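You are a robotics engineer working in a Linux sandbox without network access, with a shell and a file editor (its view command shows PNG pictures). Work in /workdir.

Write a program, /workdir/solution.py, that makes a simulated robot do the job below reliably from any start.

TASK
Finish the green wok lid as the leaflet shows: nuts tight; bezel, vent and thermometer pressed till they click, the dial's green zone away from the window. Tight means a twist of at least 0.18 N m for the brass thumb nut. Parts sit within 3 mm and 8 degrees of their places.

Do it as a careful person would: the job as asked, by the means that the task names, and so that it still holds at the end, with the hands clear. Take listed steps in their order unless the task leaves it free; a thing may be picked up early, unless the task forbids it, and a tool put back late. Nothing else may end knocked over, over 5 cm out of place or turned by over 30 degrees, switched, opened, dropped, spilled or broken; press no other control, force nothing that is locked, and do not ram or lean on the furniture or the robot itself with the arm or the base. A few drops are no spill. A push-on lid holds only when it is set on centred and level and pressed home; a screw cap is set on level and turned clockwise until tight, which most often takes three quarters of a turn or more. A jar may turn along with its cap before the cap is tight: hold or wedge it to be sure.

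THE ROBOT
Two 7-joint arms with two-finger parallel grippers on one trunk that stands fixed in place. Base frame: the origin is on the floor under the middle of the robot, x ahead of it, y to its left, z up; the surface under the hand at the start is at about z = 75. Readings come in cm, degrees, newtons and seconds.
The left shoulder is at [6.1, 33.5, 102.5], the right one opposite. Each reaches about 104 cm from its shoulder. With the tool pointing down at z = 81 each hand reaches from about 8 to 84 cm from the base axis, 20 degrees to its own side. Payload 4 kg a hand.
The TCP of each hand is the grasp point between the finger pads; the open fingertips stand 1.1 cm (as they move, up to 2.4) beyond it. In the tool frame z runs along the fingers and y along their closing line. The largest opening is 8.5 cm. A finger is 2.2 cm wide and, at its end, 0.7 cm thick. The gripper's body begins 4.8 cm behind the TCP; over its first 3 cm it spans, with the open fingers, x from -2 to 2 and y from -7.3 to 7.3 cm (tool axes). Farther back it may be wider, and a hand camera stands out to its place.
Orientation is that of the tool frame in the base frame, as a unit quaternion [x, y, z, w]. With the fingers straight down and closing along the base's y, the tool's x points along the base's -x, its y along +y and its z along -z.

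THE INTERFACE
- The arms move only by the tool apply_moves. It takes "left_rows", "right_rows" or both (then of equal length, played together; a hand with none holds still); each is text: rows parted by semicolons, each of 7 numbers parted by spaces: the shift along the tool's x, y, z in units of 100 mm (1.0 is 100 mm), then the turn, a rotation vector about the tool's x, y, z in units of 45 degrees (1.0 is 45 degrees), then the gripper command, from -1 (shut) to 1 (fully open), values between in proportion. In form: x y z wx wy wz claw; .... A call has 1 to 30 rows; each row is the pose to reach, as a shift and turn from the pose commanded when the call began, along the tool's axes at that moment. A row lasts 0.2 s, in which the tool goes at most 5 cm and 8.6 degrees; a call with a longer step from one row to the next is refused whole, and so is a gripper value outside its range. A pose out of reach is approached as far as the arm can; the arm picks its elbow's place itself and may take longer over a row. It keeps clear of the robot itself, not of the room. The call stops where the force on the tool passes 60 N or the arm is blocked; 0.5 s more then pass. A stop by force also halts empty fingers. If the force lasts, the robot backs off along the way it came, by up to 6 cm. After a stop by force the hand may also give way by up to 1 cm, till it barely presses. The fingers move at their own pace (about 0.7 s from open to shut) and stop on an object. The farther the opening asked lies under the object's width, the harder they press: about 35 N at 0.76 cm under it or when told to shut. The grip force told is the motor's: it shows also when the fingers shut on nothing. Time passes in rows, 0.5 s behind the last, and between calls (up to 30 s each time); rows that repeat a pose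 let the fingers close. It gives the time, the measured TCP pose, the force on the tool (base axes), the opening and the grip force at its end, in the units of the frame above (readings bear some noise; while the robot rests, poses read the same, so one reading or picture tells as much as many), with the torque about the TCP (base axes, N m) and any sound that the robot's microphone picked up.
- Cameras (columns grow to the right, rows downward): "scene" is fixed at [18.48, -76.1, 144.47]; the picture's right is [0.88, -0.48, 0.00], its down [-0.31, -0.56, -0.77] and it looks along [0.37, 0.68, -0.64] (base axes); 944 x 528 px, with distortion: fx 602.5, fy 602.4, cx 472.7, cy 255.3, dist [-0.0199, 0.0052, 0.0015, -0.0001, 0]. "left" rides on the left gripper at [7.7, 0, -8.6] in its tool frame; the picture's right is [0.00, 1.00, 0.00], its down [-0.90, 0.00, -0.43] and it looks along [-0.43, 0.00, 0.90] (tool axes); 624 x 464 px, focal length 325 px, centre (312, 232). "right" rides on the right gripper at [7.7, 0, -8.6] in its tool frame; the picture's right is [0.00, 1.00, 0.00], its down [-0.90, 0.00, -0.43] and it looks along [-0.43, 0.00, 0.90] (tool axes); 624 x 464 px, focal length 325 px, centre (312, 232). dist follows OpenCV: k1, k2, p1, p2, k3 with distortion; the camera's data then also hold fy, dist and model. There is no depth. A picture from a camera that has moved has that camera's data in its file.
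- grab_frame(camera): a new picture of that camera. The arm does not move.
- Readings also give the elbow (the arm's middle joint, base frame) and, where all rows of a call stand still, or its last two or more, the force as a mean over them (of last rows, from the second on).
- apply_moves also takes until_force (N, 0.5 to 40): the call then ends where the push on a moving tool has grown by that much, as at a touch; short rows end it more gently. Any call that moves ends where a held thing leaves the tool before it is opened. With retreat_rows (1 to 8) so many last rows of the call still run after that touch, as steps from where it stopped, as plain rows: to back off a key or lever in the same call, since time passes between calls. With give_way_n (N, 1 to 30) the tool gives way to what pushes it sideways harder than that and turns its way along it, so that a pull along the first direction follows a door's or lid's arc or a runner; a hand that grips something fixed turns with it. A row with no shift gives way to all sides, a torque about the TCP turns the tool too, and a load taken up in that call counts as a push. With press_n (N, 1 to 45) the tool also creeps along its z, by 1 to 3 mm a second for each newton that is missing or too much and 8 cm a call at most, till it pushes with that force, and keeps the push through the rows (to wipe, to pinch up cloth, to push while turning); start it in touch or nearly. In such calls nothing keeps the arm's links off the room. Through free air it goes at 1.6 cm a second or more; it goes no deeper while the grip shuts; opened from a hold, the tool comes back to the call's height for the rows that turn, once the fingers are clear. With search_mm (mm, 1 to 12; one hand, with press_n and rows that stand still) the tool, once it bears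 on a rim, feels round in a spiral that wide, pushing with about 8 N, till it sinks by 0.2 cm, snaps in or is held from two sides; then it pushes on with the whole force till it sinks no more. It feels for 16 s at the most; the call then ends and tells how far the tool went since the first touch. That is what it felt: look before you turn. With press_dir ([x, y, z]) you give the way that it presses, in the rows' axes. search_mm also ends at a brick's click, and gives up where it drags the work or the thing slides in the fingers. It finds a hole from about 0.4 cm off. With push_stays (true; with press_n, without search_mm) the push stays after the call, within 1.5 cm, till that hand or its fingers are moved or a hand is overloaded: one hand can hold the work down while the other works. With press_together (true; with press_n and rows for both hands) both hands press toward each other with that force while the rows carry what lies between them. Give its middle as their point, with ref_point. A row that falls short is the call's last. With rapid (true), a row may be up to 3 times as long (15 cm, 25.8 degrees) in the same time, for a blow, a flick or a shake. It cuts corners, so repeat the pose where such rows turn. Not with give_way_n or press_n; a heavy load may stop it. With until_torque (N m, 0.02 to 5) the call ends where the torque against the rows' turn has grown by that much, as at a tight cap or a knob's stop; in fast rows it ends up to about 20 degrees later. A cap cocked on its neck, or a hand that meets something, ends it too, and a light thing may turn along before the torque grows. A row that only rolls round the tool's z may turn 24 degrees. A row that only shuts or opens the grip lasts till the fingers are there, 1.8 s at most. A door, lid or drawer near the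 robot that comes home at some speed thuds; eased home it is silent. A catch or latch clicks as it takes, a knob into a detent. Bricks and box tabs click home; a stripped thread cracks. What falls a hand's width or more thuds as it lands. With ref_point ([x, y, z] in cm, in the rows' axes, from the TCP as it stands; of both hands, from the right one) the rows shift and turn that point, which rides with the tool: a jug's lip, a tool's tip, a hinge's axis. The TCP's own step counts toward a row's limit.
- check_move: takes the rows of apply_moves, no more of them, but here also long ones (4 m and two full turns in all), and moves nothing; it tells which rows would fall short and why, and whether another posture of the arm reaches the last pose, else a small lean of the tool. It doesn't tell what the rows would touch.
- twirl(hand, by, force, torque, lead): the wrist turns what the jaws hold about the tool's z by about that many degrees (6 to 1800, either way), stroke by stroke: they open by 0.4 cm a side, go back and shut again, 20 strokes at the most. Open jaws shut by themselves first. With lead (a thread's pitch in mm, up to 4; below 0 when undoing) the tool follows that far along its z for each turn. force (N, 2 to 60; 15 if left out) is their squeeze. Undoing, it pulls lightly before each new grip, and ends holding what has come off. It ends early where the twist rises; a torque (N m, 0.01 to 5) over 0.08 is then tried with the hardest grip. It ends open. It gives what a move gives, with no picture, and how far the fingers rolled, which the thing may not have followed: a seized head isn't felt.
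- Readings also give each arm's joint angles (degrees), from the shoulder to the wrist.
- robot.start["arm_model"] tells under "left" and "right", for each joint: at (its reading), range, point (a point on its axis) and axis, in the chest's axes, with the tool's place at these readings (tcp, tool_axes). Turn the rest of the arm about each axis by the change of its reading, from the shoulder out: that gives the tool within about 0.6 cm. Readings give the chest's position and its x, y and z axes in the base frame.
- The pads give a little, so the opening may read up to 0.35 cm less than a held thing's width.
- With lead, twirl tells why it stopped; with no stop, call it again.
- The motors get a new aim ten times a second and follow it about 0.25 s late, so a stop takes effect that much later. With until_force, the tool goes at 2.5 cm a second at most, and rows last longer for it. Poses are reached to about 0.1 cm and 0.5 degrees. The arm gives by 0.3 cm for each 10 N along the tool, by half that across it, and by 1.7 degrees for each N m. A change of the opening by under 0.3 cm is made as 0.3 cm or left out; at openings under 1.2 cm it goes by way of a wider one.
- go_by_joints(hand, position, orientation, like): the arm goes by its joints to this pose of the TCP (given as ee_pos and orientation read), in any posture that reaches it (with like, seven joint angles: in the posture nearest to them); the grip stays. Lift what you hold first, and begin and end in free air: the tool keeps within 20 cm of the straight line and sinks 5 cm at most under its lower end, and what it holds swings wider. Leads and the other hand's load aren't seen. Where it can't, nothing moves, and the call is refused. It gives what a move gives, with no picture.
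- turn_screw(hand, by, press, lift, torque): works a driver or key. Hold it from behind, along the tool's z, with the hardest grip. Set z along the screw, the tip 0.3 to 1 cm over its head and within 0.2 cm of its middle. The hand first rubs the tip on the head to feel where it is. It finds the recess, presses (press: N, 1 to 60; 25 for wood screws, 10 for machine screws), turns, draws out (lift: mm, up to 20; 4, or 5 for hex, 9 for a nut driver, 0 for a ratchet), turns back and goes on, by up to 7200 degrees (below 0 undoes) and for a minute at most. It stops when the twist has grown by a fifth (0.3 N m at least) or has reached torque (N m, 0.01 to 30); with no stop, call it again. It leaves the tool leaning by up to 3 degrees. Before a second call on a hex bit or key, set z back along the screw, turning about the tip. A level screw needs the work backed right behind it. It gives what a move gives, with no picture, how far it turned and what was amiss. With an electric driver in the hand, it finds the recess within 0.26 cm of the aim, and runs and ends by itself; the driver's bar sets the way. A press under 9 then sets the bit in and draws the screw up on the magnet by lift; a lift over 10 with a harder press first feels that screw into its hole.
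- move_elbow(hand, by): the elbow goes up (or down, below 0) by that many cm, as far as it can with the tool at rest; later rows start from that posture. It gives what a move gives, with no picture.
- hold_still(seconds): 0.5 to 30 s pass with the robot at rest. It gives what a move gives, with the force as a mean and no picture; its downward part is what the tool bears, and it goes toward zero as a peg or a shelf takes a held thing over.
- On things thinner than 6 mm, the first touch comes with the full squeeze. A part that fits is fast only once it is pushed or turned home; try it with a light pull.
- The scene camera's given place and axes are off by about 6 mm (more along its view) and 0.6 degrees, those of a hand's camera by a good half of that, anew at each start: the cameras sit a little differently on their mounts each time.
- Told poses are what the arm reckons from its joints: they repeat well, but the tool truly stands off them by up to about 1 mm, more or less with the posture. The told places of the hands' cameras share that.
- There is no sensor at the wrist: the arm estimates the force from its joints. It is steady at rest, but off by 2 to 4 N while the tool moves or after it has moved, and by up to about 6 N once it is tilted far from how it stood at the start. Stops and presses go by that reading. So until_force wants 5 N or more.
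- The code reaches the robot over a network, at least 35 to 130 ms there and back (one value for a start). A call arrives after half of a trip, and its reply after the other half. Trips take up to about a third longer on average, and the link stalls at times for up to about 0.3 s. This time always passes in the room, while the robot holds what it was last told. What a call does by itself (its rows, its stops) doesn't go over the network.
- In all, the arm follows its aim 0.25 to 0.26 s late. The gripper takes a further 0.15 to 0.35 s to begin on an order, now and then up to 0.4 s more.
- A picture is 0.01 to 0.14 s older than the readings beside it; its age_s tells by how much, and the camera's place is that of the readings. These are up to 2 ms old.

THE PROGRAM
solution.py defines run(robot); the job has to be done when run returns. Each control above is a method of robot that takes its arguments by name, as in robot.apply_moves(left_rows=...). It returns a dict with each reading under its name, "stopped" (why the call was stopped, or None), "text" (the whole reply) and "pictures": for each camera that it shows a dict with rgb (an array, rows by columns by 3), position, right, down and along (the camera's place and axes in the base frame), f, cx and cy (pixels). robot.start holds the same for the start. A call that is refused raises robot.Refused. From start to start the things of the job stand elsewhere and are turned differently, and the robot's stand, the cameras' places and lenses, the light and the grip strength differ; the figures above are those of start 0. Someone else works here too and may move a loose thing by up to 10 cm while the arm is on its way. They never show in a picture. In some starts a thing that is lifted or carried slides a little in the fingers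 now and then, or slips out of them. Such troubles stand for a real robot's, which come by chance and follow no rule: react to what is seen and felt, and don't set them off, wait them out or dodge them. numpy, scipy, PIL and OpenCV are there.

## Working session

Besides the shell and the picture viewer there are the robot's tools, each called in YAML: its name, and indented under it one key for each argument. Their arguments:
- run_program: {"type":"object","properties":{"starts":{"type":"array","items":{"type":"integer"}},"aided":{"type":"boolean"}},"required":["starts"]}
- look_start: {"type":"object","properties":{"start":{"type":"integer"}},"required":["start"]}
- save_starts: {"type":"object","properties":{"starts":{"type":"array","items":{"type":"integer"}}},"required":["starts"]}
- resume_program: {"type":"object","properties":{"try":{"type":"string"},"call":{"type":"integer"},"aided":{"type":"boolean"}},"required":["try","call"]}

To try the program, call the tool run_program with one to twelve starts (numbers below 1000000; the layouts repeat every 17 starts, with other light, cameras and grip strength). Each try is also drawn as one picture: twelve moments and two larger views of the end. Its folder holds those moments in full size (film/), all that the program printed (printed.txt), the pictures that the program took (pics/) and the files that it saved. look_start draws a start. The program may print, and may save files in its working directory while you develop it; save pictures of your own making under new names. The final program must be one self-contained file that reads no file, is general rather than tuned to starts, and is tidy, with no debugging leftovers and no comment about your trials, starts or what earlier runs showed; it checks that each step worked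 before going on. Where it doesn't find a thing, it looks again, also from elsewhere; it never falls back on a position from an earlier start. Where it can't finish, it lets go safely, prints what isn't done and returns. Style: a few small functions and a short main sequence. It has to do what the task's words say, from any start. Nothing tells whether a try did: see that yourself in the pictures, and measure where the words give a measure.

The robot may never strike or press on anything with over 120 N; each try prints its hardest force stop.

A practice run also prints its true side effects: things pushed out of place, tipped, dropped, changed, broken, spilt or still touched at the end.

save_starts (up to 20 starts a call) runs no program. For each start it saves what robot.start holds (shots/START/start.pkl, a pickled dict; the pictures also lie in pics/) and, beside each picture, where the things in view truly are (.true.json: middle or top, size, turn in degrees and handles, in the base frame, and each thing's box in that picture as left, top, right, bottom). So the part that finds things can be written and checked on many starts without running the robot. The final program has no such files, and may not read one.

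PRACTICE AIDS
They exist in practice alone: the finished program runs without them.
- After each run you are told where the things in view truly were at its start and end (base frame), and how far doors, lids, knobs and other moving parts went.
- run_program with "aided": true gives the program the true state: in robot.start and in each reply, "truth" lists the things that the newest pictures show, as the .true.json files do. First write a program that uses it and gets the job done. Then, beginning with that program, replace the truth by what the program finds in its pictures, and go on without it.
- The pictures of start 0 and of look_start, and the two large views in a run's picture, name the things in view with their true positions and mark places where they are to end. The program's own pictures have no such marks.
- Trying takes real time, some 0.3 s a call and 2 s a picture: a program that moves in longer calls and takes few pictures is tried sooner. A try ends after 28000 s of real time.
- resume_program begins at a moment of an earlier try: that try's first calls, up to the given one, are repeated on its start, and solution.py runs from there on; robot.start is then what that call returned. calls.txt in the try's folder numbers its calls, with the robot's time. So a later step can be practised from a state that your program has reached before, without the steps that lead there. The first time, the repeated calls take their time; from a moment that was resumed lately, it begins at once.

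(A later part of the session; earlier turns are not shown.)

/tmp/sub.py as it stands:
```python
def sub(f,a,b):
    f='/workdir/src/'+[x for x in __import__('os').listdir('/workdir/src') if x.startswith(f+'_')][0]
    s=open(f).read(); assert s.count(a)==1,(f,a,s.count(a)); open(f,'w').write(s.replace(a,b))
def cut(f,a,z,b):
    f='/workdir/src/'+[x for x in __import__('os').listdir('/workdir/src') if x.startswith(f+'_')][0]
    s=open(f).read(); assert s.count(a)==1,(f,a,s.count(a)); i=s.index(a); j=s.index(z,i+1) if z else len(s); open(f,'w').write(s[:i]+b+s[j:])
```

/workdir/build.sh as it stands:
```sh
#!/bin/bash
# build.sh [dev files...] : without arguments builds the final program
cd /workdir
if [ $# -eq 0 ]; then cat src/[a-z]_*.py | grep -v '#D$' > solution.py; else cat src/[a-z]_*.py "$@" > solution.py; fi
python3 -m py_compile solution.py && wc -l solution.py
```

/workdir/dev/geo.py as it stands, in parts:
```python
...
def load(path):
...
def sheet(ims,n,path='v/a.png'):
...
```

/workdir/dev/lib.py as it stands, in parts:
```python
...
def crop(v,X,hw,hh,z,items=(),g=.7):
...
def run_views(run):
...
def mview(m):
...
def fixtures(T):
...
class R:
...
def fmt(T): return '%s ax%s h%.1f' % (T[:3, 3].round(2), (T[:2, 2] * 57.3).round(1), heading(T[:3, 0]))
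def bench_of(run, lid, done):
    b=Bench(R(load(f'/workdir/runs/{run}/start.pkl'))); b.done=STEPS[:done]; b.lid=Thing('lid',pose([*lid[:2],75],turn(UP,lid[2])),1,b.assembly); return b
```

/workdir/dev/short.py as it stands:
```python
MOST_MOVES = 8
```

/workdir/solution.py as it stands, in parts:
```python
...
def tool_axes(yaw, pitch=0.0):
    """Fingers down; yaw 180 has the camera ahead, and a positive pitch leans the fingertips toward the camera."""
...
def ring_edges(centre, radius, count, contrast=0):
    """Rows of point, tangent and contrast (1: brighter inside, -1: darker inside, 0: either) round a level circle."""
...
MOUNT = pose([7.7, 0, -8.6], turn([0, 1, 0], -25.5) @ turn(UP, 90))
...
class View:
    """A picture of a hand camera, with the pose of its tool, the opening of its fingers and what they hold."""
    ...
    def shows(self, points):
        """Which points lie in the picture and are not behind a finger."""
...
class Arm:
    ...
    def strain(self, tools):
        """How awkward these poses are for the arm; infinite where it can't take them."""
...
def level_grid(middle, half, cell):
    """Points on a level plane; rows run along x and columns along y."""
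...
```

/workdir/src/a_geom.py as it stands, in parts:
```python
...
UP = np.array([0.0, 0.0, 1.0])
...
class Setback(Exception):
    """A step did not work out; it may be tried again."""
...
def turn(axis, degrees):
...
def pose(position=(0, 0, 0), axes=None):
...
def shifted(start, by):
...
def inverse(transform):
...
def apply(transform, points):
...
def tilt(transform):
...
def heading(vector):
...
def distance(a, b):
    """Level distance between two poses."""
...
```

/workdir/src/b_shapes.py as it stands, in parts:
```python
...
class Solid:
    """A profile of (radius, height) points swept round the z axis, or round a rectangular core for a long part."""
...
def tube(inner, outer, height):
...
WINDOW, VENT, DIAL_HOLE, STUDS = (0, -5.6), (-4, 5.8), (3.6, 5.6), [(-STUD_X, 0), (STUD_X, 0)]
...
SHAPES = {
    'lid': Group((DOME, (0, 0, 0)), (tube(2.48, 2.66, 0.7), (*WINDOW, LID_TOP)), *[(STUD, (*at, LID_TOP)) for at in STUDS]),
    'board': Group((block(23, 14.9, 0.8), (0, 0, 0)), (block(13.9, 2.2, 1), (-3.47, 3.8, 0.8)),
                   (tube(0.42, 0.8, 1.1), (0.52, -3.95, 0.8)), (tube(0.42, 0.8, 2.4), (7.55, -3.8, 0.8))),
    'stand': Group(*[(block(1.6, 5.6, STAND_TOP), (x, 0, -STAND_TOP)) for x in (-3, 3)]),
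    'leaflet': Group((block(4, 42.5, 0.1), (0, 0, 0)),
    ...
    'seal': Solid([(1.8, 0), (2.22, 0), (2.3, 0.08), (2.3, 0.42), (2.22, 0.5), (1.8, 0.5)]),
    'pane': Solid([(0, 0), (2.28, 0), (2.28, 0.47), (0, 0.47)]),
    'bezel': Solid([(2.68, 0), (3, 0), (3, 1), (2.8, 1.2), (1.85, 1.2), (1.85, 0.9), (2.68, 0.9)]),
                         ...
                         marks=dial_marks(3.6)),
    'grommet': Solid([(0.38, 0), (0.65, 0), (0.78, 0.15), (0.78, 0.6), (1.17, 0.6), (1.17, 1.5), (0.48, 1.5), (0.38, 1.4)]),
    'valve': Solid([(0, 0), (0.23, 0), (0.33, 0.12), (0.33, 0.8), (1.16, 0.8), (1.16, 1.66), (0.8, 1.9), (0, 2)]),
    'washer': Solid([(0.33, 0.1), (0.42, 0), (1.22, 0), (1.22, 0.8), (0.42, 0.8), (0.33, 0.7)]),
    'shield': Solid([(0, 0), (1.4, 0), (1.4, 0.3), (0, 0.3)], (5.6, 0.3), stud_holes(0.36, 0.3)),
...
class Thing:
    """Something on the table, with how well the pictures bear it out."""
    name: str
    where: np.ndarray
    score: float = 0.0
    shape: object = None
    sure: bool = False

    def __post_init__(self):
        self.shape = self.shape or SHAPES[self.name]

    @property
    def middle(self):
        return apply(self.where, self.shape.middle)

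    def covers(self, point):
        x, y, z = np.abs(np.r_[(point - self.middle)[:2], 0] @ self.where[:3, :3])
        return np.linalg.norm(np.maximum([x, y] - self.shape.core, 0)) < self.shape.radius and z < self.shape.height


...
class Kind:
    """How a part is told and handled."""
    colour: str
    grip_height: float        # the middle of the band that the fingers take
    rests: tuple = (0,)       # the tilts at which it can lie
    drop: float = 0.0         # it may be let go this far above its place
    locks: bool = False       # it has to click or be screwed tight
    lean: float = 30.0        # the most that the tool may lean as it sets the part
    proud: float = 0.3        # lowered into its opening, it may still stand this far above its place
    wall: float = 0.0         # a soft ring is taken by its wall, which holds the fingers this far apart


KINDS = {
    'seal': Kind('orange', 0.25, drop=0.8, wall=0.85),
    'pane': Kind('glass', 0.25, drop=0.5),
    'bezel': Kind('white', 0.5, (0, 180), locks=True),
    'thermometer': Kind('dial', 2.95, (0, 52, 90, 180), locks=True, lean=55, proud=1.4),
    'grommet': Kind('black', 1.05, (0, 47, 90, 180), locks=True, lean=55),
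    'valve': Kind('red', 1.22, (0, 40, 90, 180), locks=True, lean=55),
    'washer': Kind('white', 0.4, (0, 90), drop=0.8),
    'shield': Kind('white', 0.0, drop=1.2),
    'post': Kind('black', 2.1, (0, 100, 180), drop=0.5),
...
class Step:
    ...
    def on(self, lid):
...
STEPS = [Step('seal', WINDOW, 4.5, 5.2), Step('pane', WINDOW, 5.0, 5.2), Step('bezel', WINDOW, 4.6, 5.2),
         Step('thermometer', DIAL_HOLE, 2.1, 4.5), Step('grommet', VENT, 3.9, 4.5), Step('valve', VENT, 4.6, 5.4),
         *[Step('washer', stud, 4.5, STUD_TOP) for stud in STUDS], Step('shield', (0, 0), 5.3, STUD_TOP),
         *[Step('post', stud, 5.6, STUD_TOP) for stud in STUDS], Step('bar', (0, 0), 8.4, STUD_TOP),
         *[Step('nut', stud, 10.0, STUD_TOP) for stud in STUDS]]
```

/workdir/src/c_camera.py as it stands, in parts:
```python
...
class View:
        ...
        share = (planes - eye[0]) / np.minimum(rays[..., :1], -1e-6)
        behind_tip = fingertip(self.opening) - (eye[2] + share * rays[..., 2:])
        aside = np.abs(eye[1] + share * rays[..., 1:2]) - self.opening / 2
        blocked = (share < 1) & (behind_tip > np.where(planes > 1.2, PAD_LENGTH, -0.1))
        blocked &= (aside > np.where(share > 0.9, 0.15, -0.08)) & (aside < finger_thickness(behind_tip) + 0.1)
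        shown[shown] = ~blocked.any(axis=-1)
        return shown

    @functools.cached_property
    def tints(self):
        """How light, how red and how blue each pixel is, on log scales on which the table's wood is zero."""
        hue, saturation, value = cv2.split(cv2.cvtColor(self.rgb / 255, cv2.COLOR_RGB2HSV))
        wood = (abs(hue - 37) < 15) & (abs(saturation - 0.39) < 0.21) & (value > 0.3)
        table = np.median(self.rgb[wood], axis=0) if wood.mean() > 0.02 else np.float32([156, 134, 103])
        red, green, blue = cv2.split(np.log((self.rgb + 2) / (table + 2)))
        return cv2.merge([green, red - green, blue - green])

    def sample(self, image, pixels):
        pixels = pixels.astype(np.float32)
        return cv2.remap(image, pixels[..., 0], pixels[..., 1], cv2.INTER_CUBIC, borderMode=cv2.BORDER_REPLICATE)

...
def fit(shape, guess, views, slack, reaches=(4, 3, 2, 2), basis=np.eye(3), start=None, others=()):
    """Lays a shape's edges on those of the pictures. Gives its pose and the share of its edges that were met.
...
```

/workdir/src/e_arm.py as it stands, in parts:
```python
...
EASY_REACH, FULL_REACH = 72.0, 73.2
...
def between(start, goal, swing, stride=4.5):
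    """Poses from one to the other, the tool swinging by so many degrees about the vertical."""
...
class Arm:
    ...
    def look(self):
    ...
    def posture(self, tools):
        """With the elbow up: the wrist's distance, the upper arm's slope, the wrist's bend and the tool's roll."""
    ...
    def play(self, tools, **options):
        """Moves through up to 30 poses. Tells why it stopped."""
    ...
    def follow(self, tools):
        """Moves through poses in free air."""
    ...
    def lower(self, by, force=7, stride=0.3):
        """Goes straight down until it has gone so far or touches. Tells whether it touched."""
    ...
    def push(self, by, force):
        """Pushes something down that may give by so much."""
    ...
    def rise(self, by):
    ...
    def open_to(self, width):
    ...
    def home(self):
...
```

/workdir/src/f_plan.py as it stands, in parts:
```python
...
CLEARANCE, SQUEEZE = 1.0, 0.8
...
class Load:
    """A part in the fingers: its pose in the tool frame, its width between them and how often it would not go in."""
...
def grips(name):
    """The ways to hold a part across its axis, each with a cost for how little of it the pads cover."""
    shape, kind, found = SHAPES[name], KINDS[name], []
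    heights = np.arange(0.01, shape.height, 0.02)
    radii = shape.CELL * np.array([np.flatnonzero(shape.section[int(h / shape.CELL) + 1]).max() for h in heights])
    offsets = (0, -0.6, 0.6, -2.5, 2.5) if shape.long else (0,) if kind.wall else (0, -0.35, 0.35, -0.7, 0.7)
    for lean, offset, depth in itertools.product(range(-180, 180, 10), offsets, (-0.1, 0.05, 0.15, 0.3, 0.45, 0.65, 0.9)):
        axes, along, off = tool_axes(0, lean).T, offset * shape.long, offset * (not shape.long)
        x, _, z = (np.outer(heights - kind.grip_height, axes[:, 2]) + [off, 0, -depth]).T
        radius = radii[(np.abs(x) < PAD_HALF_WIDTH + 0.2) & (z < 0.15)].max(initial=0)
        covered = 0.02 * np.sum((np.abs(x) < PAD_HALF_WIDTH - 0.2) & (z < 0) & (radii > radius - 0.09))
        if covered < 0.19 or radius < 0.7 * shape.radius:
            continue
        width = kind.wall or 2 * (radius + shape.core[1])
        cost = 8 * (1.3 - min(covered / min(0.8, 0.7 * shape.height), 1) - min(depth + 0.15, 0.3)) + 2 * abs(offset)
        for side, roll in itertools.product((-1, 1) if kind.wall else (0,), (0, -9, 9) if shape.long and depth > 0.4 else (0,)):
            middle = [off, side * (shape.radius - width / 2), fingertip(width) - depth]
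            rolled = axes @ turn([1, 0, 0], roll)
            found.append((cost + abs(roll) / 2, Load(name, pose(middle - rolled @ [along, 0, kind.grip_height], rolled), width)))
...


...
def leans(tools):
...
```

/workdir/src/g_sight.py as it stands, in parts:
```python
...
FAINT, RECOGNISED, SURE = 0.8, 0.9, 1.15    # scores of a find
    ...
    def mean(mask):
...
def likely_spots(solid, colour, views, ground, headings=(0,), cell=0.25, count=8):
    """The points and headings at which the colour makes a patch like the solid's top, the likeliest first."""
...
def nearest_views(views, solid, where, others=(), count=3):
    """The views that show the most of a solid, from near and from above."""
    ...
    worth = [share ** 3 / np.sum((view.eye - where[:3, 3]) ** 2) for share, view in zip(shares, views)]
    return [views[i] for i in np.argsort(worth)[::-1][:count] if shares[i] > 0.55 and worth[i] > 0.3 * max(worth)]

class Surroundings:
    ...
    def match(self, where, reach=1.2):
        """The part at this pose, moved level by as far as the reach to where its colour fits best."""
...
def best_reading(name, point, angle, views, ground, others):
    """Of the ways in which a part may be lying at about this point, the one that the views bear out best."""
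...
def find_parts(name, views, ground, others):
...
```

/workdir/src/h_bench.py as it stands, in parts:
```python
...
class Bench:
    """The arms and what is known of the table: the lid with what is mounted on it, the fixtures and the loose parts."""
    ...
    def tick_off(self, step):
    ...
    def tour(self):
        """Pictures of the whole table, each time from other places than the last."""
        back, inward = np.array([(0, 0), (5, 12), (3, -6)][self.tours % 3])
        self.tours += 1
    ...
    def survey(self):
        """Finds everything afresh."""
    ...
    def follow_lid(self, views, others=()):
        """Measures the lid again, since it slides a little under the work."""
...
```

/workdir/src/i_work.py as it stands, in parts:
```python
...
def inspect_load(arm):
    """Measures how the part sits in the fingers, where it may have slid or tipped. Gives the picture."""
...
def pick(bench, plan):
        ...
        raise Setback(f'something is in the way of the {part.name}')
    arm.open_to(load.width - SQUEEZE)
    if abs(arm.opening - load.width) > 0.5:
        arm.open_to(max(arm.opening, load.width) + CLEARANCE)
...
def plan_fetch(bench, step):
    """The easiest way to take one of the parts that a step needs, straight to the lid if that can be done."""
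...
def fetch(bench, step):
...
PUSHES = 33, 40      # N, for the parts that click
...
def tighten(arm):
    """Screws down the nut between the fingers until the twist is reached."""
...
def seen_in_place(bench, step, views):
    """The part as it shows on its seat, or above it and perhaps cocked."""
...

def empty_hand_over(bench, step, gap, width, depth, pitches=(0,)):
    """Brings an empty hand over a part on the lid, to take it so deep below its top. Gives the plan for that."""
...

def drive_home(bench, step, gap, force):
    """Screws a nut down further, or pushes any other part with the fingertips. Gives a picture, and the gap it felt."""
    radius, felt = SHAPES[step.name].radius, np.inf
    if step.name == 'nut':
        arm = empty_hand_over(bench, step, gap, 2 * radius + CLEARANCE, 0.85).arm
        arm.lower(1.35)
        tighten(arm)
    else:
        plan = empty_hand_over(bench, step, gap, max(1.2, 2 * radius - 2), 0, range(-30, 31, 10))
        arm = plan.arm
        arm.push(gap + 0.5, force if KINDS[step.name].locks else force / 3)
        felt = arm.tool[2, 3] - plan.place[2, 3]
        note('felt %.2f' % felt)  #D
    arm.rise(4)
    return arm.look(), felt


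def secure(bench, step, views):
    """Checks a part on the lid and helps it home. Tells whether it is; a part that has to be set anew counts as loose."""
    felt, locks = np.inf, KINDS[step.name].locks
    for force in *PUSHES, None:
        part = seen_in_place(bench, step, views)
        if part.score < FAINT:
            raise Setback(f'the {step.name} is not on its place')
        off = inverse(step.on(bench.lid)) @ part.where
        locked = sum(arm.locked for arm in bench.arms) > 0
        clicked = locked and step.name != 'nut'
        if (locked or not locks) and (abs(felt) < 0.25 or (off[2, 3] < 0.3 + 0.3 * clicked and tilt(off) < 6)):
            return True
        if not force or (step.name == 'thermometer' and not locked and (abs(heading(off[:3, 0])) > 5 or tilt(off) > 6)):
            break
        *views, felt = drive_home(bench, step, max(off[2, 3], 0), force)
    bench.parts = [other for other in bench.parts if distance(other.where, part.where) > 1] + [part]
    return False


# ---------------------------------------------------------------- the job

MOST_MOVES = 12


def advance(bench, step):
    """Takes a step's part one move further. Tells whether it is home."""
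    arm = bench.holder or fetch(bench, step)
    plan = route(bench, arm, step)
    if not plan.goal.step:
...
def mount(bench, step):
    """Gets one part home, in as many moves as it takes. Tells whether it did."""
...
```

```bash
cd /workdir; cat > /tmp/u4.py <<'E'
exec(open('dev/lib.py').read())
import re
def inplace_views(run,name):
    L=open(f'runs/{run}/log.txt').read().split('\n'); M=run_views(run); out=[]; v=None; lid=None;k=0
    for l in L:
        m=re.search(r'look \w+ v(\d+)',l)
        if m: v=int(m.group(1))
        m=re.match(r'lid met \S+ \[([^]]*)\] ax\[([^]]*)\] h(\S+)',l)
        if m: lid=pose(np.array(m.group(1).split(),float),turn(UP,float(m.group(3))))
        if l.startswith('DONE'):
            if l.split()[1]==name: out.append((mview(M[v]),lid,k))
            k+=1
    return out
if __name__=='__main__':
    ims=[]
    for s in (0,2,9):
        for v,lid,k in inplace_views(f'012_start{s}','washer'):
            T=lid@pose([*STEPS[k].spot,STEPS[k].seat]); T2,met=fit(SHAPES['washer'],T,[v],[.15,.15,.01,.1,.1,.1])
            ims+=[crop(v,T[:3,3]+[0,0,.5],38,38,4),crop(v,T[:3,3]+[0,0,.5],38,38,4,[(SHAPES['washer'],T2)])]
    sheet(ims,4)
E
python3 /tmp/u4.py
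```

```text
(no output)
```

View /workdir/v/a.png

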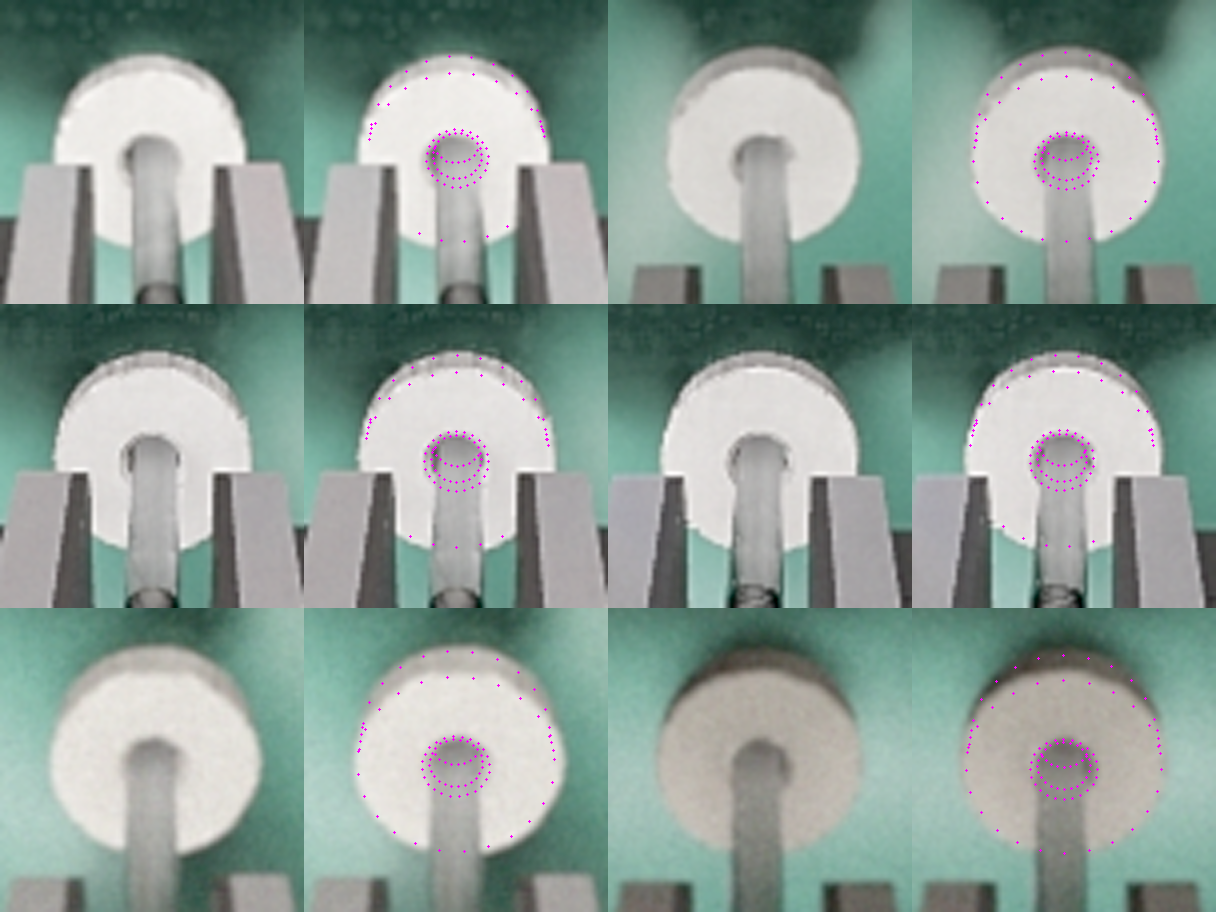

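```bash
cd /workdir; cat > /tmp/u5.py <<'E'
exec(open('/tmp/u4.py').read().split("if __name__")[0])
def note(*a): pass
seat=[];hand=[]
for s in (0,1,2,3,4,5,7,9,10,11,14,15):
    run=f'012_start{s}'; seat+=inplace_views(run,'washer'); M=run_views(run); seq=[]
    for m in M:
        if m['load'] and m['load'][0]=='washer': seq.append(m)
        elif seq: hand.append(seq); seq=[]
class A:
    opening=0
for r,h,hole in (1.22,.8,.42),(1.25,.8,.42),(1.28,.8,.42),(1.3,.8,.42),(1.28,.8,.36),(1.28,.8,0):
    SHAPES['washer']=sh=Solid([(0.33, 0.1), (hole, 0), (r, 0), (r, h), (hole, h), (0.33, h-.1)]) if hole else tube(.38,r,h)
    a=[]
    for v,lid,k in seat:
        T=lid@pose([*STEPS[k].spot,STEPS[k].seat]); T2,met=fit(sh,T,[v],[.06,.06,.15,3,3,.3],others=[Thing('lid',lid)]); a.append([met,(T2-T)[2,3],tilt(T2)])
    e=[]
    for seq in hand:
        arm=A(); arm.load=Load('washer',seq[0]['load'][1].copy(),2.44)
        for m in seq:
            v=mview(m); arm.look=lambda:v; inspect_load(arm)
        T=m['truth']; T=T['things'] if isinstance(T,dict) else T
        est=v.held[0]; c=apply(est.where,[0,0,.4]); t=min((np.array(t['centre']) for t in T if 'washer' in t['name']),key=lambda p:np.linalg.norm(p-c),default=None)
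        if t is not None and np.linalg.norm(t-c)<1: e.append([*((c-t)@m['tool'][:3,:3]),est.score-.2])
    print(r,hole,'seat met,z,tilt',np.mean(a,0),np.std(a,0),'| hand',len(e),np.mean(e,0),np.std(e,0))
E
python3 /tmp/u5.py
```

```text
1.22 0.42 seat met,z,tilt [0.522 0.091 2.811] [0.057 0.053 1.101] | hand 24 [-0.042 -0.005  0.032  0.556] [0.065 0.052 0.087 0.048]
1.25 0.42 seat met,z,tilt [0.656 0.072 2.266] [0.065 0.041 0.823] | hand 24 [-0.088 -0.005  0.095  0.56 ] [0.05  0.052 0.063 0.046]
1.28 0.42 seat met,z,tilt [ 0.728 -0.007  1.429] [0.053 0.037 0.474] | hand 24 [-0.137 -0.004  0.16   0.554] [0.053 0.053 0.051 0.043]
1.3 0.42 seat met,z,tilt [ 0.726 -0.076  0.805] [0.048 0.036 0.459] | hand 24 [-0.175 -0.005  0.211  0.547] [0.059 0.053 0.06  0.042]
1.28 0.36 seat met,z,tilt [ 0.767 -0.024  2.123] [0.058 0.038 0.475] | hand 24 [-0.241 -0.012  0.332  0.507] [0.12  0.057 0.173 0.077]
1.28 0 seat met,z,tilt [ 0.797 -0.013  1.877] [0.057 0.038 0.536] | hand 24 [-0.167 -0.008  0.223  0.456] [0.067 0.056 0.136 0.062]
```

```bash
cd /workdir; cat > /tmp/u6.py <<'E'
import re,glob,collections,sys
import numpy as np
np.set_printoptions(precision=2,suppress=True)
for run in sys.argv[1:]:
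  D=collections.defaultdict(list)
  for f in sorted(glob.glob(f'runs/{run}_start*/log.txt')):
    last=None
    for l in open(f):
        m=re.match(r'in place\? met (\S+) colour (\S+) \[([^]]*)\] ax\[([^]]*)\] h(\S+)',l)
        if m: last=m
        m=re.match(r'DONE (\w+)',l)
        if m: D[m.group(1)].append([float(last.group(1)),float(last.group(1))+float(last.group(2)),float(last.group(3).split()[2]),np.hypot(*map(float,last.group(4).split()))])
  for k,v in D.items(): print(run,k[:5],'met,score,z,tilt',np.mean(v,0),np.min(v,0)[:3],np.max(v,0)[2:])
E
python3 /tmp/u6.py 011 012 | sort -k2,2 -s; for s in 0 3; do grep -E "look|survey|SETBACK" runs/012_start$s/log.txt | grep -B10 -m1 SETBACK | sed -E 's/.* v([0-9]+)$/\1/' | cut -c1-130| tr '\n' ' '; echo; done; grep -B12 -m1 "SETBACK" runs/012_start5/log.txt | grep -v look | cut -c1-130 | sed -E 's/ q \[.*//'
```

```text
011 bar met,score,z,tilt [ 0.73  1.66 -0.07  0.81] [ 0.53  1.43 -0.11] [-0.02  2.13]
012 bar met,score,z,tilt [ 0.69  1.63 -0.08  1.79] [ 0.56  1.45 -0.14] [0.  6.9]
011 bezel met,score,z,tilt [ 0.71  1.48 -0.13  0.65] [ 0.64  1.39 -0.16] [-0.08  0.91]
012 bezel met,score,z,tilt [ 0.74  1.5  -0.14  0.65] [ 0.69  1.41 -0.15] [-0.11  0.81]
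011 gromm met,score,z,tilt [ 0.59  1.4  -0.01  1.02] [ 0.37  1.2  -0.11] [0.12 1.6 ]
012 gromm met,score,z,tilt [0.66 1.5  0.1  0.73] [ 0.44  1.15 -0.01] [0.27 1.19]
011 nut met,score,z,tilt [ 0.7   1.44 -0.02  1.04] [ 0.58  1.27 -0.08] [0.05 3.95]
012 nut met,score,z,tilt [0.77 1.46 0.02 1.89] [ 0.69  1.29 -0.07] [0.14 2.81]
011 pane met,score,z,tilt [0.7  1.26 0.08 1.59] [ 0.6   1.17 -0.03] [0.27 5.19]
012 pane met,score,z,tilt [0.67 1.26 0.17 3.5 ] [0.58 1.08 0.02] [0.43 6.06]
011 post met,score,z,tilt [ 0.61  1.51 -0.11  0.76] [ 0.47  1.32 -0.21] [0.   1.89]
012 post met,score,z,tilt [ 0.53  1.34 -0.01  1.11] [ 0.44  1.09 -0.09] [0.07 2.07]
011 seal met,score,z,tilt [ 0.68  1.35 -0.03  0.79] [ 0.54  1.18 -0.1 ] [0.18 3.07]
012 seal met,score,z,tilt [ 0.69  1.34 -0.04  0.71] [ 0.54  1.12 -0.09] [0.09 1.98]
011 shiel met,score,z,tilt [ 0.76  1.75 -0.04  0.96] [ 0.73  1.71 -0.09] [0.02 1.96]
012 shiel met,score,z,tilt [ 0.75  1.74 -0.04  1.02] [ 0.67  1.66 -0.1 ] [0.01 1.65]
011 therm met,score,z,tilt [ 0.82  1.24 -0.02  0.44] [ 0.77  1.   -0.11] [0.07 1.14]
012 therm met,score,z,tilt [ 0.83  1.27 -0.    0.61] [ 0.78  0.99 -0.12] [0.1  1.07]
011 valve met,score,z,tilt [ 0.77  1.69 -0.01  0.92] [ 0.7   1.6  -0.18] [0.3  1.77]
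012 valve met,score,z,tilt [0.77 1.71 0.28 2.48] [ 0.65  1.57 -0.03] [0.57 4.01]
011 washe met,score,z,tilt [ 0.72  1.64 -0.04  0.93] [ 0.63  1.44 -0.11] [0.2  2.43]
012 washe met,score,z,tilt [0.58 1.42 0.14 6.9 ] [ 0.51  1.2  -0.05] [ 0.34 11.94]
4 5 6 7 survey lid 0.60 [67.74 -5.98 74.99] ax[-0.01 -0.  ] h-87.6 board 0.63 [65.22 19.55 74.99] ax[-0.   -0.01] h-0.0 8 9 10 11 12 SETBACK pane the pane is not to be seen 
1 2 3 4 5 6 7 survey lid 0.56 [69.56 -7.61 75.01] ax[ 0.01 -0.01] h-89.5 board 0.54 [70.28 19.43 75.01] ax[-0.01  0.  ] h-0.1 8 9 SETBACK seal the seal is not to be seen 
lid met 0.71 [65.84  7.43 75.  ] ax[-0.06 -0.15] h-92.2
in place? met 0.80 colour 0.93 [-0.03  0.06  0.14] ax[-0.71  2.21] h0.0 5 [0.79 0.8  0.29 0.3  0.14]
DONE valve
===== fetch washer left cost 0.8 from [ 49.74 -15.81  75.  ] ax[0.01 0.  ] h-0.0 held [ 0.   -0.    2.64] ax[-0.  0.] h-10.0 leans
  #131 t256 apply left_rows=14 [ 49.68 -15.75  82.18] F [-1. -1.  0.] Tz -0.04 w3.31/0
sighted 1.29 [0.08 0.   0.01] [ 49.83 -15.81  75.  ] ax[0.01 0.  ] h-0.0
  #133 t258 apply left_rows=4 [ 49.83 -15.85  79.73] F [-0.  0.  2.] Tz 0.01 w3.31/0
  #134 t260 apply left_rows=7 until_force=7 [ 49.83 -15.85  77.61] F [0. 1. 3.] Tz 0.09 w3.31/0
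  #135 t261 apply left_rows=1 [ 49.82 -15.84  77.59] F [0. 1. 3.] Tz 0.11 w1.63/0
  #136 t263 apply left_rows=1 [ 49.82 -15.84  77.58] F [0. 1. 3.] Tz 0.11 w3.46/0
SETBACK washer the fingers did not get the washer
```

```bash
cd /workdir; ls runs/011_start0 | tr '\n' ' '; grep -A40 -m1 "SETBACK" runs/012_start5/log.txt | grep -E "washer" | cut -c1-100; python3 - <<'E'
exec(open('dev/lib.py').read())
M=run_views('012_start5')
for i,m in enumerate(M):
    if 128<m['call']<142:
        T=m['truth']; T=T['things'] if isinstance(T,dict) else T
        print(i,m['call'],[(t['centre'],t['tilt']) for t in T if 'washer' in t['name']])
E
cat > /tmp/u7.py <<'E'
exec(open('dev/lib.py').read())
for run,name,true in ('012_start0','pane',(65.9,23.3,77)),('012_start3','seal',(63.1,23.3,77)):
    M=run_views(run); views=[mview(m) for m in M[:8]]
    b=Bench(R(load(f'runs/{run}/start.pkl'))); b.tour=lambda:views
    N=note; note=lambda *a:None; b.survey(); note=N
    oth=[b.lid,*b.fixtures.values()]
    sp=likely_spots(SHAPES[name],KINDS[name].colour,views,b.ground,(0,)); print([p[0].round(1).tolist() for p in sp])
    print([('%.2f'%p.score,p.where[:3,3].round(1).tolist()) for p in find_parts(name,views,b.ground,oth)][:4])
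    r=best_reading(name,np.array(true),0,views,b.ground,oth); print(r.score,fmt(r.where))
    vs=nearest_views(views,SHAPES[name],pose(true),oth); print([views.index(v) for v in vs])
    globals().setdefault('ims',[]).extend(crop(v,true,60,50,2.5,[(SHAPES[name],r.where)]) for v in views[:4])
sheet(ims,4)
E
python3 /tmp/u7.py
```

```text
calls.txt film film.png log.txt pics printed.txt solution.py start.pkl views.pkl SETBACK washer the fingers did not get the washer
    washer 1.44 [ 40.72 -12.78  74.99] ax[0.01 0.  ] h-0.0 sure 
    washer 1.35 [ 54.87 -19.99  74.98] ax[ 0. -0.] h0.0 sure 
===== fetch washer left cost 0.8 from [ 40.72 -12.78  74.99] ax[0.01 0.  ] h-0.0 held [0.   0.   2.6
held washer met 0.57 best 0 0.00 moved [ 0.04 -0.   -0.01] [ 0.01 -1.53  0.  ] w 2.28
38 130 [([49.7, -15.8, 75.4], 0), ([54.9, -20.0, 75.4], 0)]
39 132 [([49.7, -15.8, 75.4], 0), ([54.9, -20.0, 75.4], 0)]
40 139 [([40.7, -12.8, 75.4], 0), ([54.9, -20.0, 75.4], 0)]
41 141 [([40.7, -12.8, 75.4], 0), ([54.9, -20.0, 75.4], 0)]
[[66.0, 23.5, 77.0], [64.8, -3.2, 79.7], [88.2, 2.0, 75.2], [33.0, 55.2, 75.2], [33.0, -55.0, 75.2], [88.8, -0.2, 75.2], [64.0, 54.2, 75.2], [96.8, 2.5, 75.2]]
[('0.00', [66.0, 23.5, 77.0]), ('0.54', [64.9, -3.3, 79.9]), ('0.00', [88.2, 2.0, 75.2]), ('0.00', [33.0, 55.2, 75.2])]
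0.0 [65.9 23.3 77. ] ax[0. 0.] h0.0
[]
[[63.2, 23.5, 77.1]]
[('0.00', [63.2, 23.5, 77.1])]
0.0 [63.1 23.3 77. ] ax[0. 0.] h0.0
[]
```

View /workdir/v/a.png

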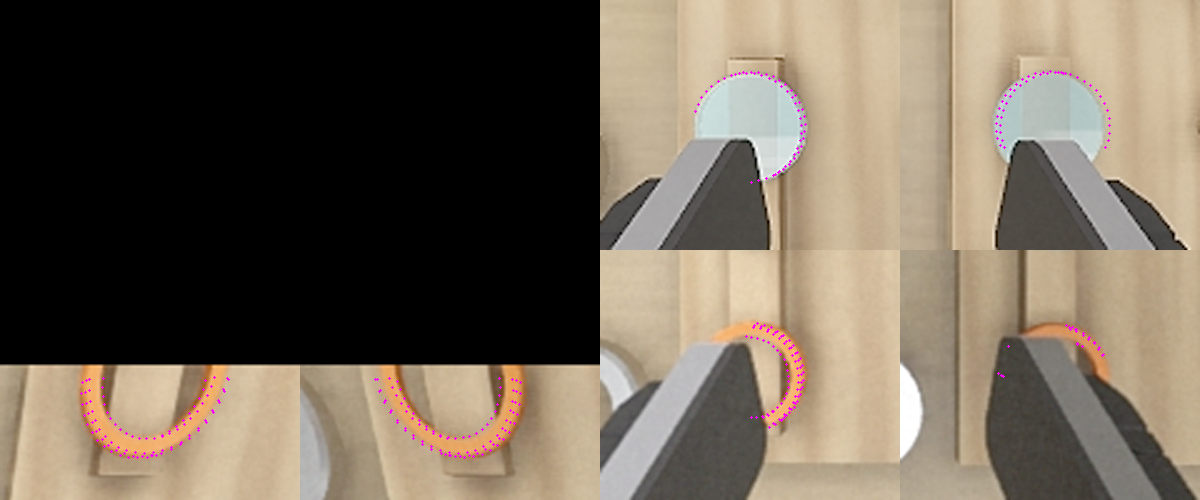

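```bash
cd /workdir; diff <(grep -E "^    '(pane|grommet|valve|washer|post|nut)': Solid" runs/011_start0/solution.py) /dev/null | cut -c1-150; cat > /tmp/u8.py <<'E'
exec(open('dev/lib.py').read())
st=load('runs/012_start0/start.pkl'); arms=[Arm(R(st),s) for s in('left','right')]
pic=dict(rgb=np.zeros((464,624,3),np.uint8),f=325,cx=312,cy=232)
G=level_grid([59,0,76.5],(31,52),1); ring=np.vstack([ring_edges(0,2.6,12)[:,:3],ring_edges(0,1.3,6)[:,:3]])
def cover(L,back=0,inward=0):
    sh=[];strain=0
    for a in arms:
        for x,y,p in L:
            T=pose([x-back,(y-inward)*a.sign,101],tool_axes(180,p)); strain=max(strain,a.strain(T[None])[0])
            v=View(pic,T,MOUNT,8.5); sh.append(v.shows(G[:,:,None]+ring).mean(-1))
    sh=np.sort(sh,0); return (sh[-1]<.6).mean(),(sh[-1]<.9).mean(),(sh[-2]<.6).mean(),strain
for L in ([(50,38,0),(50,10,0),(68,10,25),(68,38,25)],[(50,38,0),(50,10,0),(68,16,25),(68,40,25)],[(52,38,5),(52,12,5),(68,12,25),(68,38,25)],[(53,38,7),(53,12,7),(70,12,25),(70,38,25)],[(54,38,10),(54,12,10),(70,14,28),(70,38,28)],[(50,38,8),(50,12,8),(68,16,25),(68,40,25)]):
    print(L,[np.round(cover(L,*o),3).tolist() for o in ((0,0),(5,12),(3,-6),(4,7))])
E
python3 /tmp/u8.py
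```

```text
1,6d0
<     'pane': Solid([(0, 0), (2.3, 0), (2.3, 0.5), (0, 0.5)]),
<     'grommet': Solid([(0.38, 0), (0.65, 0), (0.78, 0.15), (0.78, 0.6), (1.2, 0.6), (1.2, 1.5), (0.48, 1.5), (0.38, 1.4)]),
<     'valve': Solid([(0, 0), (0.23, 0), (0.33, 0.12), (0.33, 0.8), (1.2, 0.8), (1.2, 1.65), (0.8, 1.9), (0, 2)]),
<     'washer': Solid([(0.33, 0.1), (0.42, 0), (1.3, 0), (1.3, 0.8), (0.42, 0.8), (0.33, 0.7)]),
<     'post': Solid([(0.33, 0), (1.35, 0), (1.35, 0.5), (0.95, 1.05), (0.95, 2.8), (0.44, 2.8), (0.33, 2.7)]),
<     'nut': Solid([(0.3, 0), (0.9, 0), (0.9, 0.3), (1.28, 0.3), (1.28, 1.3), (0.3, 1.3)]),
[(50, 38, 0), (50, 10, 0), (68, 10, 25), (68, 38, 25)] [[0.004, 0.025, 0.139, 0.061], [0.009, 0.071, 0.299, 0.937], [0.007, 0.033, 0.067, 0.305], [0.011, 0.06, 0.266, 0.829]]
[(50, 38, 0), (50, 10, 0), (68, 16, 25), (68, 40, 25)] [[0.003, 0.022, 0.089, 0.061], [0.008, 0.07, 0.271, 0.937], [0.002, 0.021, 0.052, 0.305], [0.011, 0.05, 0.196, 0.829]]
[(52, 38, 5), (52, 12, 5), (68, 12, 25), (68, 38, 25)] [[0.002, 0.026, 0.166, 0.123], [0.02, 0.081, 0.316, 1.145], [0.01, 0.029, 0.087, 0.427], [0.018, 0.057, 0.233, 1.029]]
[(53, 38, 7), (53, 12, 7), (70, 12, 25), (70, 38, 25)] [[0.003, 0.028, 0.192, 0.127], [0.028, 0.061, 0.329, 1.155], [0.012, 0.034, 0.119, 0.433], [0.022, 0.049, 0.253, 1.039]]
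[(54, 38, 10), (54, 12, 10), (70, 14, 28), (70, 38, 28)] [[0.003, 0.032, 0.213, 0.192], [0.037, 0.072, 0.326, 1.33], [0.014, 0.04, 0.153, 0.543], [0.028, 0.057, 0.258, 1.209]]
[(50, 38, 8), (50, 12, 8), (68, 16, 25), (68, 40, 25)] [[0.003, 0.027, 0.138, 0.834], [0.018, 0.077, 0.28, 2.64], [0.009, 0.027, 0.085, 1.435], [0.017, 0.056, 0.197, 2.495]]
```

```bash
cd /workdir; cat > /tmp/e2.py <<'E'
exec(open('/tmp/sub.py').read())
sub('b',"Solid([(0, 0), (2.28, 0), (2.28, 0.47), (0, 0.47)])","Solid([(0, 0), (2.3, 0), (2.3, 0.5), (0, 0.5)])")
sub('b',"(1.17, 0.6), (1.17, 1.5)","(1.2, 0.6), (1.2, 1.5)")
sub('b',"(1.16, 0.8), (1.16, 1.66)","(1.2, 0.8), (1.2, 1.65)")
sub('b',"(1.22, 0), (1.22, 0.8)","(1.29, 0), (1.29, 0.8)")
sub('b',"    wall: float = 0.0 ","    squash: float = 0.0       # its radius looks this much smaller between the fingers\n    wall: float = 0.0 ")
sub('b',"Kind('glass', 0.25, drop=0.5)","Kind('glass', 0.25, drop=0.5, squash=0.02)")
sub('b',"(0, 47, 90, 180), locks=True, lean=55)","(0, 47, 90, 180), locks=True, lean=55, squash=0.03)")
sub('b',"(0, 40, 90, 180), locks=True, lean=55)","(0, 40, 90, 180), locks=True, lean=55, squash=0.04)")
sub('b',"(0, 90), drop=0.8)","(0, 90), drop=0.8, squash=0.07)")
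sub('b',"Kind('white', 0.0, drop=1.2)","Kind('white', 0.0, drop=1.8)")
sub('f',"""    @property
    def shape(self):
        return SHAPES[self.name]
""","""    @functools.cached_property
    def shape(self):
        free = SHAPES[self.name]
        return Solid(np.minimum(free.profile, [free.radius - KINDS[self.name].squash, np.inf]), free.core, free.marks)
""")
sub('f',"(0, -9, 9) if shape.long and depth > 0.4 else (0,)","rolls")
sub('f',"""        for side, roll in""","""        rolls = [roll for roll in (0, -5, 5, -9, 9, -13, 13) if not roll or (shape.long and depth > abs(roll) / 35)]
        for side, roll in""")
sub('g',"shares[i] > 0.55","shares[i] > 0.4")
sub('h',"(68, 10, 25), (68, 38, 25)]","(68, 16, 25), (68, 40, 25)]")
sub('h',"[(0, 0), (5, 12), (3, -6)]","[(0, 0), (3, -6), (4, 7)]")
sub('i',"    arm.open_to(load.width - SQUEEZE)\n","    arm.open_to(0 if KINDS[load.name].locks else load.width - SQUEEZE)\n")
cut('i','def drive_home(','# ---------------------------------------------------------------- the job','''def drive_home(bench, step, gap, force):
    """Screws a nut down further, or pushes any other part with the fingertips. Gives a picture, and the gap it felt."""
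    radius, felt = SHAPES[step.name].radius, np.inf
    if step.name == 'nut':
        arm = empty_hand_over(bench, step, gap, 2 * radius + CLEARANCE, 0.85, [0]).arm
        arm.lower(1.35)
        tighten(arm)
    else:
        width = 1.2 if step.spot in STUDS else 2 * radius - 1.5 if step.name in ('seal', 'bezel') else 0
        plan = empty_hand_over(bench, step, gap, width, 0)
        arm = plan.arm
        arm.push(gap + 0.5, force if KINDS[step.name].locks else force / 3)
        felt = arm.tool[2, 3] - plan.place[2, 3]
        note('felt %.2f' % felt)  #D
    arm.rise(4)
    return arm.look(), felt


def turn_dial(bench, step, gap, by):
    """Takes the thermometer by its rim and turns it where it stands. Gives a picture."""
    width, seat = 2 * SHAPES[step.name].radius, step.on(bench.lid)
    arm = empty_hand_over(bench, step, gap, width + CLEARANCE, 0.8).arm
    arm.lower(1.3)
    arm.open_to(width - SQUEEZE)
    turns = [seat @ pose(axes=turn(UP, angle)) @ inverse(seat) for angle in np.linspace(0, np.clip(by, -20, 20), 8)]
    arm.play(np.array(turns + turns[-1:]) @ arm.tool, until_torque=0.5)
    arm.open_to(width + CLEARANCE)
    arm.rise(4)
    return arm.look()


def secure(bench, step, views):
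    """Checks a part on the lid and helps it home. Tells whether it is; a part that has to be set anew counts as loose."""
    felt, locks, forces = np.inf, KINDS[step.name].locks, list(PUSHES)
    for _ in range(6):
        part = seen_in_place(bench, step, views)
        if part.score < FAINT:
            raise Setback(f'the {step.name} is not on its place')
        off = inverse(step.on(bench.lid)) @ part.where
        gap, twist = max(off[2, 3], 0), heading(off[:3, 0]) * (step.name == 'thermometer')
        locked = sum(arm.locked for arm in bench.arms) > 0
        down = abs(felt) < 0.3 or (gap < 0.3 + 0.3 * (locked and step.name != 'nut') and tilt(off) < 6)
        if down and (locked or not locks) and abs(twist) < 5:
            return True
        if not forces or (step.name == 'thermometer' and gap > 1.4 and (abs(twist) > 5 or tilt(off) > 6)):
            break
        if abs(twist) > 3:
            views = [turn_dial(bench, step, gap, -twist)]
        else:
            *views, felt = drive_home(bench, step, gap, forces.pop(0))
    bench.parts = [other for other in bench.parts if distance(other.where, part.where) > 1] + [part]
    return False


def draw_lid_nearer(bench, step):
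    """A nut is turned with the tool upright. Where no arm reaches that far, the lid is slid nearer by its bar."""
    tool = pose(step.on(bench.lid)[:3, 3] + 4 * UP, tool_axes(0))
    excess = min(arm.posture(tool[None])[0][0] for arm in bench.arms) - EASY_REACH
    if excess > 0:
        width, way = 2.8, [-min(excess + 1.2, 3.5), 0, 0]
        arm = empty_hand_over(bench, next(done for done in bench.done if done.name == 'bar'), 0, width + CLEARANCE, 1).arm
        arm.lower(1.5)
        arm.open_to(width - SQUEEZE)
        arm.follow(between(arm.tool, shifted(arm.tool, way), 0, 0.3))
        arm.open_to(width + CLEARANCE)
        arm.rise(5)
        bench.lid.where = shifted(bench.lid.where, way)
        bench.follow_lid([arm.look()])


''')
sub('i',"depth, pitches=(0,))","depth, pitches=range(-30, 31, 10))")
sub('i',"""    arm = bench.holder or fetch(bench, step)
""","""    if step.name == 'nut' and not bench.holder:
        draw_lid_nearer(bench, step)
    arm = bench.holder or fetch(bench, step)
""")
E
python3 /tmp/e2.py; cat > /tmp/u9.py <<'E'
exec(open('dev/lib.py').read())
M=run_views('012_start3')
b=bench_of('012_start3',(69.6,-7.7,-89),8); b.tour=lambda:[mview(m) for m in M[:8]]
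N=note; note=lambda *a:None; b.done=[]; b.lid=None; b.survey(); note=N
print([(p.name,round(p.score,2)) for p in b.parts])
for st in STEPS[:8]: b.tick_off(st)
b.parts=[p for p in b.parts if p.name in b.wanted]
sh=[p for p in b.parts if p.name=='shield'][0]; w0=sh.where.copy(); l0=b.lid.where.copy()
for dx,dy,ly in (0,0,0),(0,15,15),(0,15,7),(2,15,7):
    sh.where=shifted(w0,[dx,dy,0]); b.fixtures['stand'].where=sh.where; b.lid.where=shifted(l0,[0,ly,0])
    try: p=plan_fetch(b,STEPS[8]); print(p.cost,p.drop,fmt(p.load.held),leans(p.pick),leans(p.place))
    except Setback as e: print(e)
b.lid.where=l0
for st in STEPS[8:12]: b.tick_off(st)
b.go=lambda *a:None
for a in b.arms: a.settle=lambda *a:None
p=empty_hand_over(b,STEPS[11],0,3.8,1); print(p.drop,fmt(p.place))
E
python3 /tmp/u9.py
```

```text
[('shield', np.float64(1.78)), ('bar', np.float64(1.71)), ('nut', np.float64(1.69)), ('nut', np.float64(1.59)), ('post', np.float64(1.56)), ('washer', np.float64(1.55)), ('pane', np.float64(1.53)), ('post', np.float64(1.52)), ('grommet', np.float64(1.48)), ('valve', np.float64(1.47)), ('thermometer', np.float64(1.33)), ('washer', np.float64(1.32)), ('bezel', np.float64(1.3)), ('seal', np.float64(1.12))]
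10.438940548257348 1.2297173725229755 [0.   0.   2.02] ax[-0.  9.] h-0.0 9.000389531559478 8.992840366416885
12.51265448514141 1.4157166088060706 [ 0.   -0.    2.02] ax[9.8 9. ] h-0.0 13.432394123630871 13.424325006473737
12.115828672311535 1.4157166088060706 [ 0.   -0.    2.02] ax[9.8 9. ] h-0.0 13.432394123630871 13.424325006473737
13.804174672273378 1.5722215519518614 [0.   0.   1.87] ax[-0.  12.9] h-0.0 13.000386898635668 12.992839189954367
empty hand right cost 10.1 lean 10
0.0 [69.56 -7.31 86.38] ax[-0.1 10. ] h90.5
```

```bash
cd /workdir; cat > dev/mkresume.py <<'E'
"""mkresume.py RUN n_done x y h 'code' : dev build that goes on from a moment of RUN; code sees bench, step"""
exec(open('dev/lib.py').read())
run,n,x,y,h,code=sys.argv[1:7]
b=Bench(R(load(f'runs/{run}/start.pkl')))
lit={a.side:(a.mount.tolist(),a.shoulder.tolist()) for a in b.arms}
open('dev/resume.py','w').write(f'''
LIT={lit!r}
def _init(self, robot, side):
    self.robot, self.side, self.readings = robot, side, robot.start
    self.sign = 1 if side == 'left' else -1
    self.mount, self.shoulder = map(np.array, LIT[side]); self.width = self.opening
    self.load, self.locked = None, 0
Arm.__init__ = _init
def run(robot):
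    bench = Bench(robot); bench.done = STEPS[:{n}]; step = STEPS[min({n}, 13)]; left, right = bench.arms
    bench.lid = Thing('lid', pose([{x}, {y}, 75], turn(UP, {h})), 1, bench.assembly)
'''+''.join('    '+l+'\n' for l in code.split('\n')))
os.system('./build.sh dev/short.py dev/resume.py dev/head.py')
E
python3 dev/mkresume.py 012_start2 3 67.08 2.55 -85.5 'left.locked = 1
print(secure(bench, step, [left.look()]))'
```

```text
1619 solution.py
```

resume_program:
  try: "012_start2"
  call: 101
  aided: true

```text
start 2: the program ran to its end; ended at 208 s after 9 calls; force stops 1, the hardest at 60 N; side effects: none; picture: runs/013_start2/film.png
truly, at the start (base frame, cm): green wok lid middle [67.2, 2.7, 80.5], turned -85.0 degrees; orange window seal middle [58.1, 33.3, 77.0], turned -90.0 degrees; window pane middle [65.8, 33.6, 77.0], turned -94.0 degrees; heat shield middle [75.8, -21.5, 76.3], turned -90.0 degrees; beech lid bar middle [64.7, -17.3, 75.8], turned -1.0 degrees; white heat washer middle [61.7, -31.0, 75.4], turned -173.0 degrees; black lid post middle [51.9, -34.5, 76.4], turned 35.0 degrees; white heat washer middle [74.8, -36.9, 75.4], turned 40.0 degrees; black lid post middle [59.4, -37.7, 76.4], turned -51.0 degrees; window bezel middle [77.2, 23.9, 76.2], turned 93.0 degrees; black vent grommet middle [47.4, 1.3, 75.7], turned -5.0 degrees; red steam valve middle [59.8, 42.6, 76.0], turned 88.0 degrees; lid thermometer middle [62.4, 26.9, 77.6], turned -167.0 degrees; brass thumb nut middle [81.7, -29.3, 75.7], turned 92.0 degrees; brass thumb nut middle [42.6, -23.8, 75.7], turned 68.0 degrees
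truly, at the end (base frame, cm): green wok lid middle [67.2, 2.6, 80.5], turned -85.0 degrees; window pane middle [61.6, 2.1, 80.2], turned -121.0 degrees; heat shield middle [75.8, -21.5, 76.3], turned -90.0 degrees; beech lid bar middle [64.7, -17.3, 75.8], turned -1.0 degrees; white heat washer middle [61.7, -31.0, 75.4], turned -173.0 degrees; black lid post middle [51.9, -34.5, 76.4], turned 35.0 degrees; white heat washer middle [74.8, -36.9, 75.4], turned 40.0 degrees; black lid post middle [59.4, -37.7, 76.4], turned -51.0 degrees; window bezel middle [61.6, 2.1, 80.2], turned 52.0 degrees; black vent grommet middle [47.4, 1.3, 75.7], turned -5.0 degrees; red steam valve middle [59.8, 42.6, 76.0], turned 88.0 degrees; lid thermometer middle [73.0, -0.5, 78.9], turned -86.0 degrees; brass thumb nut middle [42.6, -23.8, 75.7], turned 68.0 degrees; wok lid leaflet middle [93.9, -1.0, 88.3], turned -90.0 degrees
True
```

```bash
cd /workdir; ./lg 013_start2 1 30 170; python3 - <<'E'
exec(open('dev/lib.py').read())
for s in (0,3):
    M=run_views(f'012_start{s}'); L=open(f'runs/012_start{s}/log.txt').read()
    import re
    print(s,re.findall(r'#(\d+) t\d+[^\n]*\n(?:  #\d+ look[^\n]*\n)(?:lid met[^\n]*\n)+in place[^\n]*\nDONE (\w+)',L))
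E
```

```text
 #1 look left v0
lid met 0.75 [67.09 2.55 75.06] ax[-0. 0.02] h-85.6
in place? met 0.86 colour 0.68 [-0.01 0. -0.11] ax[-0.97 0.57] h9.3 10 [0.86 0.78 0.58 0.27 0.25 0.23 0.19 0.13]
empty hand left cost 2.0 lean 20
 #2 t198 left=5 [72.92 -0.61 85.96] F [1. 1. 2.] Tz 0.02 w5.03/0 | 
 #3 t200 left=4 [72.88 -0.61 83.49] F [ 2. -0. 3.] Tz 0.02 w5.03/0 | 
 #4 t202 left=5 until_force=7 [72.91 -0.62 82.13] F [1. 0. 2.] Tz 0.18 w5.03/0 | 
 #5 t203 left=1 [72.89 -0.56 82.27] F [-0. 3. 2.] Tz 0.17 w3.93/20 | 
 #6 t206 left=9 until_torque=0.5 [72.88 -0.6 82.28] F [-0. -1. 2.] Tz 0.11 w3.93/19 | 
 #7 t207 left=1 [72.88 -0.6 82.28] F [-0. -2. 2.] Tz 0.11 w5.00/0 | 
 #8 t208 left=3 [72.88 -0.62 86.24] F [0. 0. 1.] Tz 0.01 w5.00/0 | 
 #9 look left v1
lid met 0.70 [67.14 2.48 75.08] ax[-0.02 0.04] h-85.6
in place? met 0.83 colour 0.60 [-0.01 0.02 -0.02] ax[-0.53 0.29] h-0.2 10 [0.83 0.82 0.73 0.31 0.28 0.21 0.18 0.13]
0 [('37', 'seal'), ('84', 'pane'), ('108', 'bezel'), ('127', 'thermometer'), ('145', 'grommet'), ('200', 'valve'), ('224', 'washer'), ('247', 'washer'), ('263', 'shield'), ('286', 'post'), ('305', 'post'), ('321', 'bar'), ('358', 'nut'), ('383', 'nut')]
3 [('57', 'seal'), ('74', 'pane'), ('103', 'bezel'), ('126', 'thermometer'), ('154', 'grommet'), ('173', 'valve'), ('190', 'washer'), ('211', 'washer')]
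```

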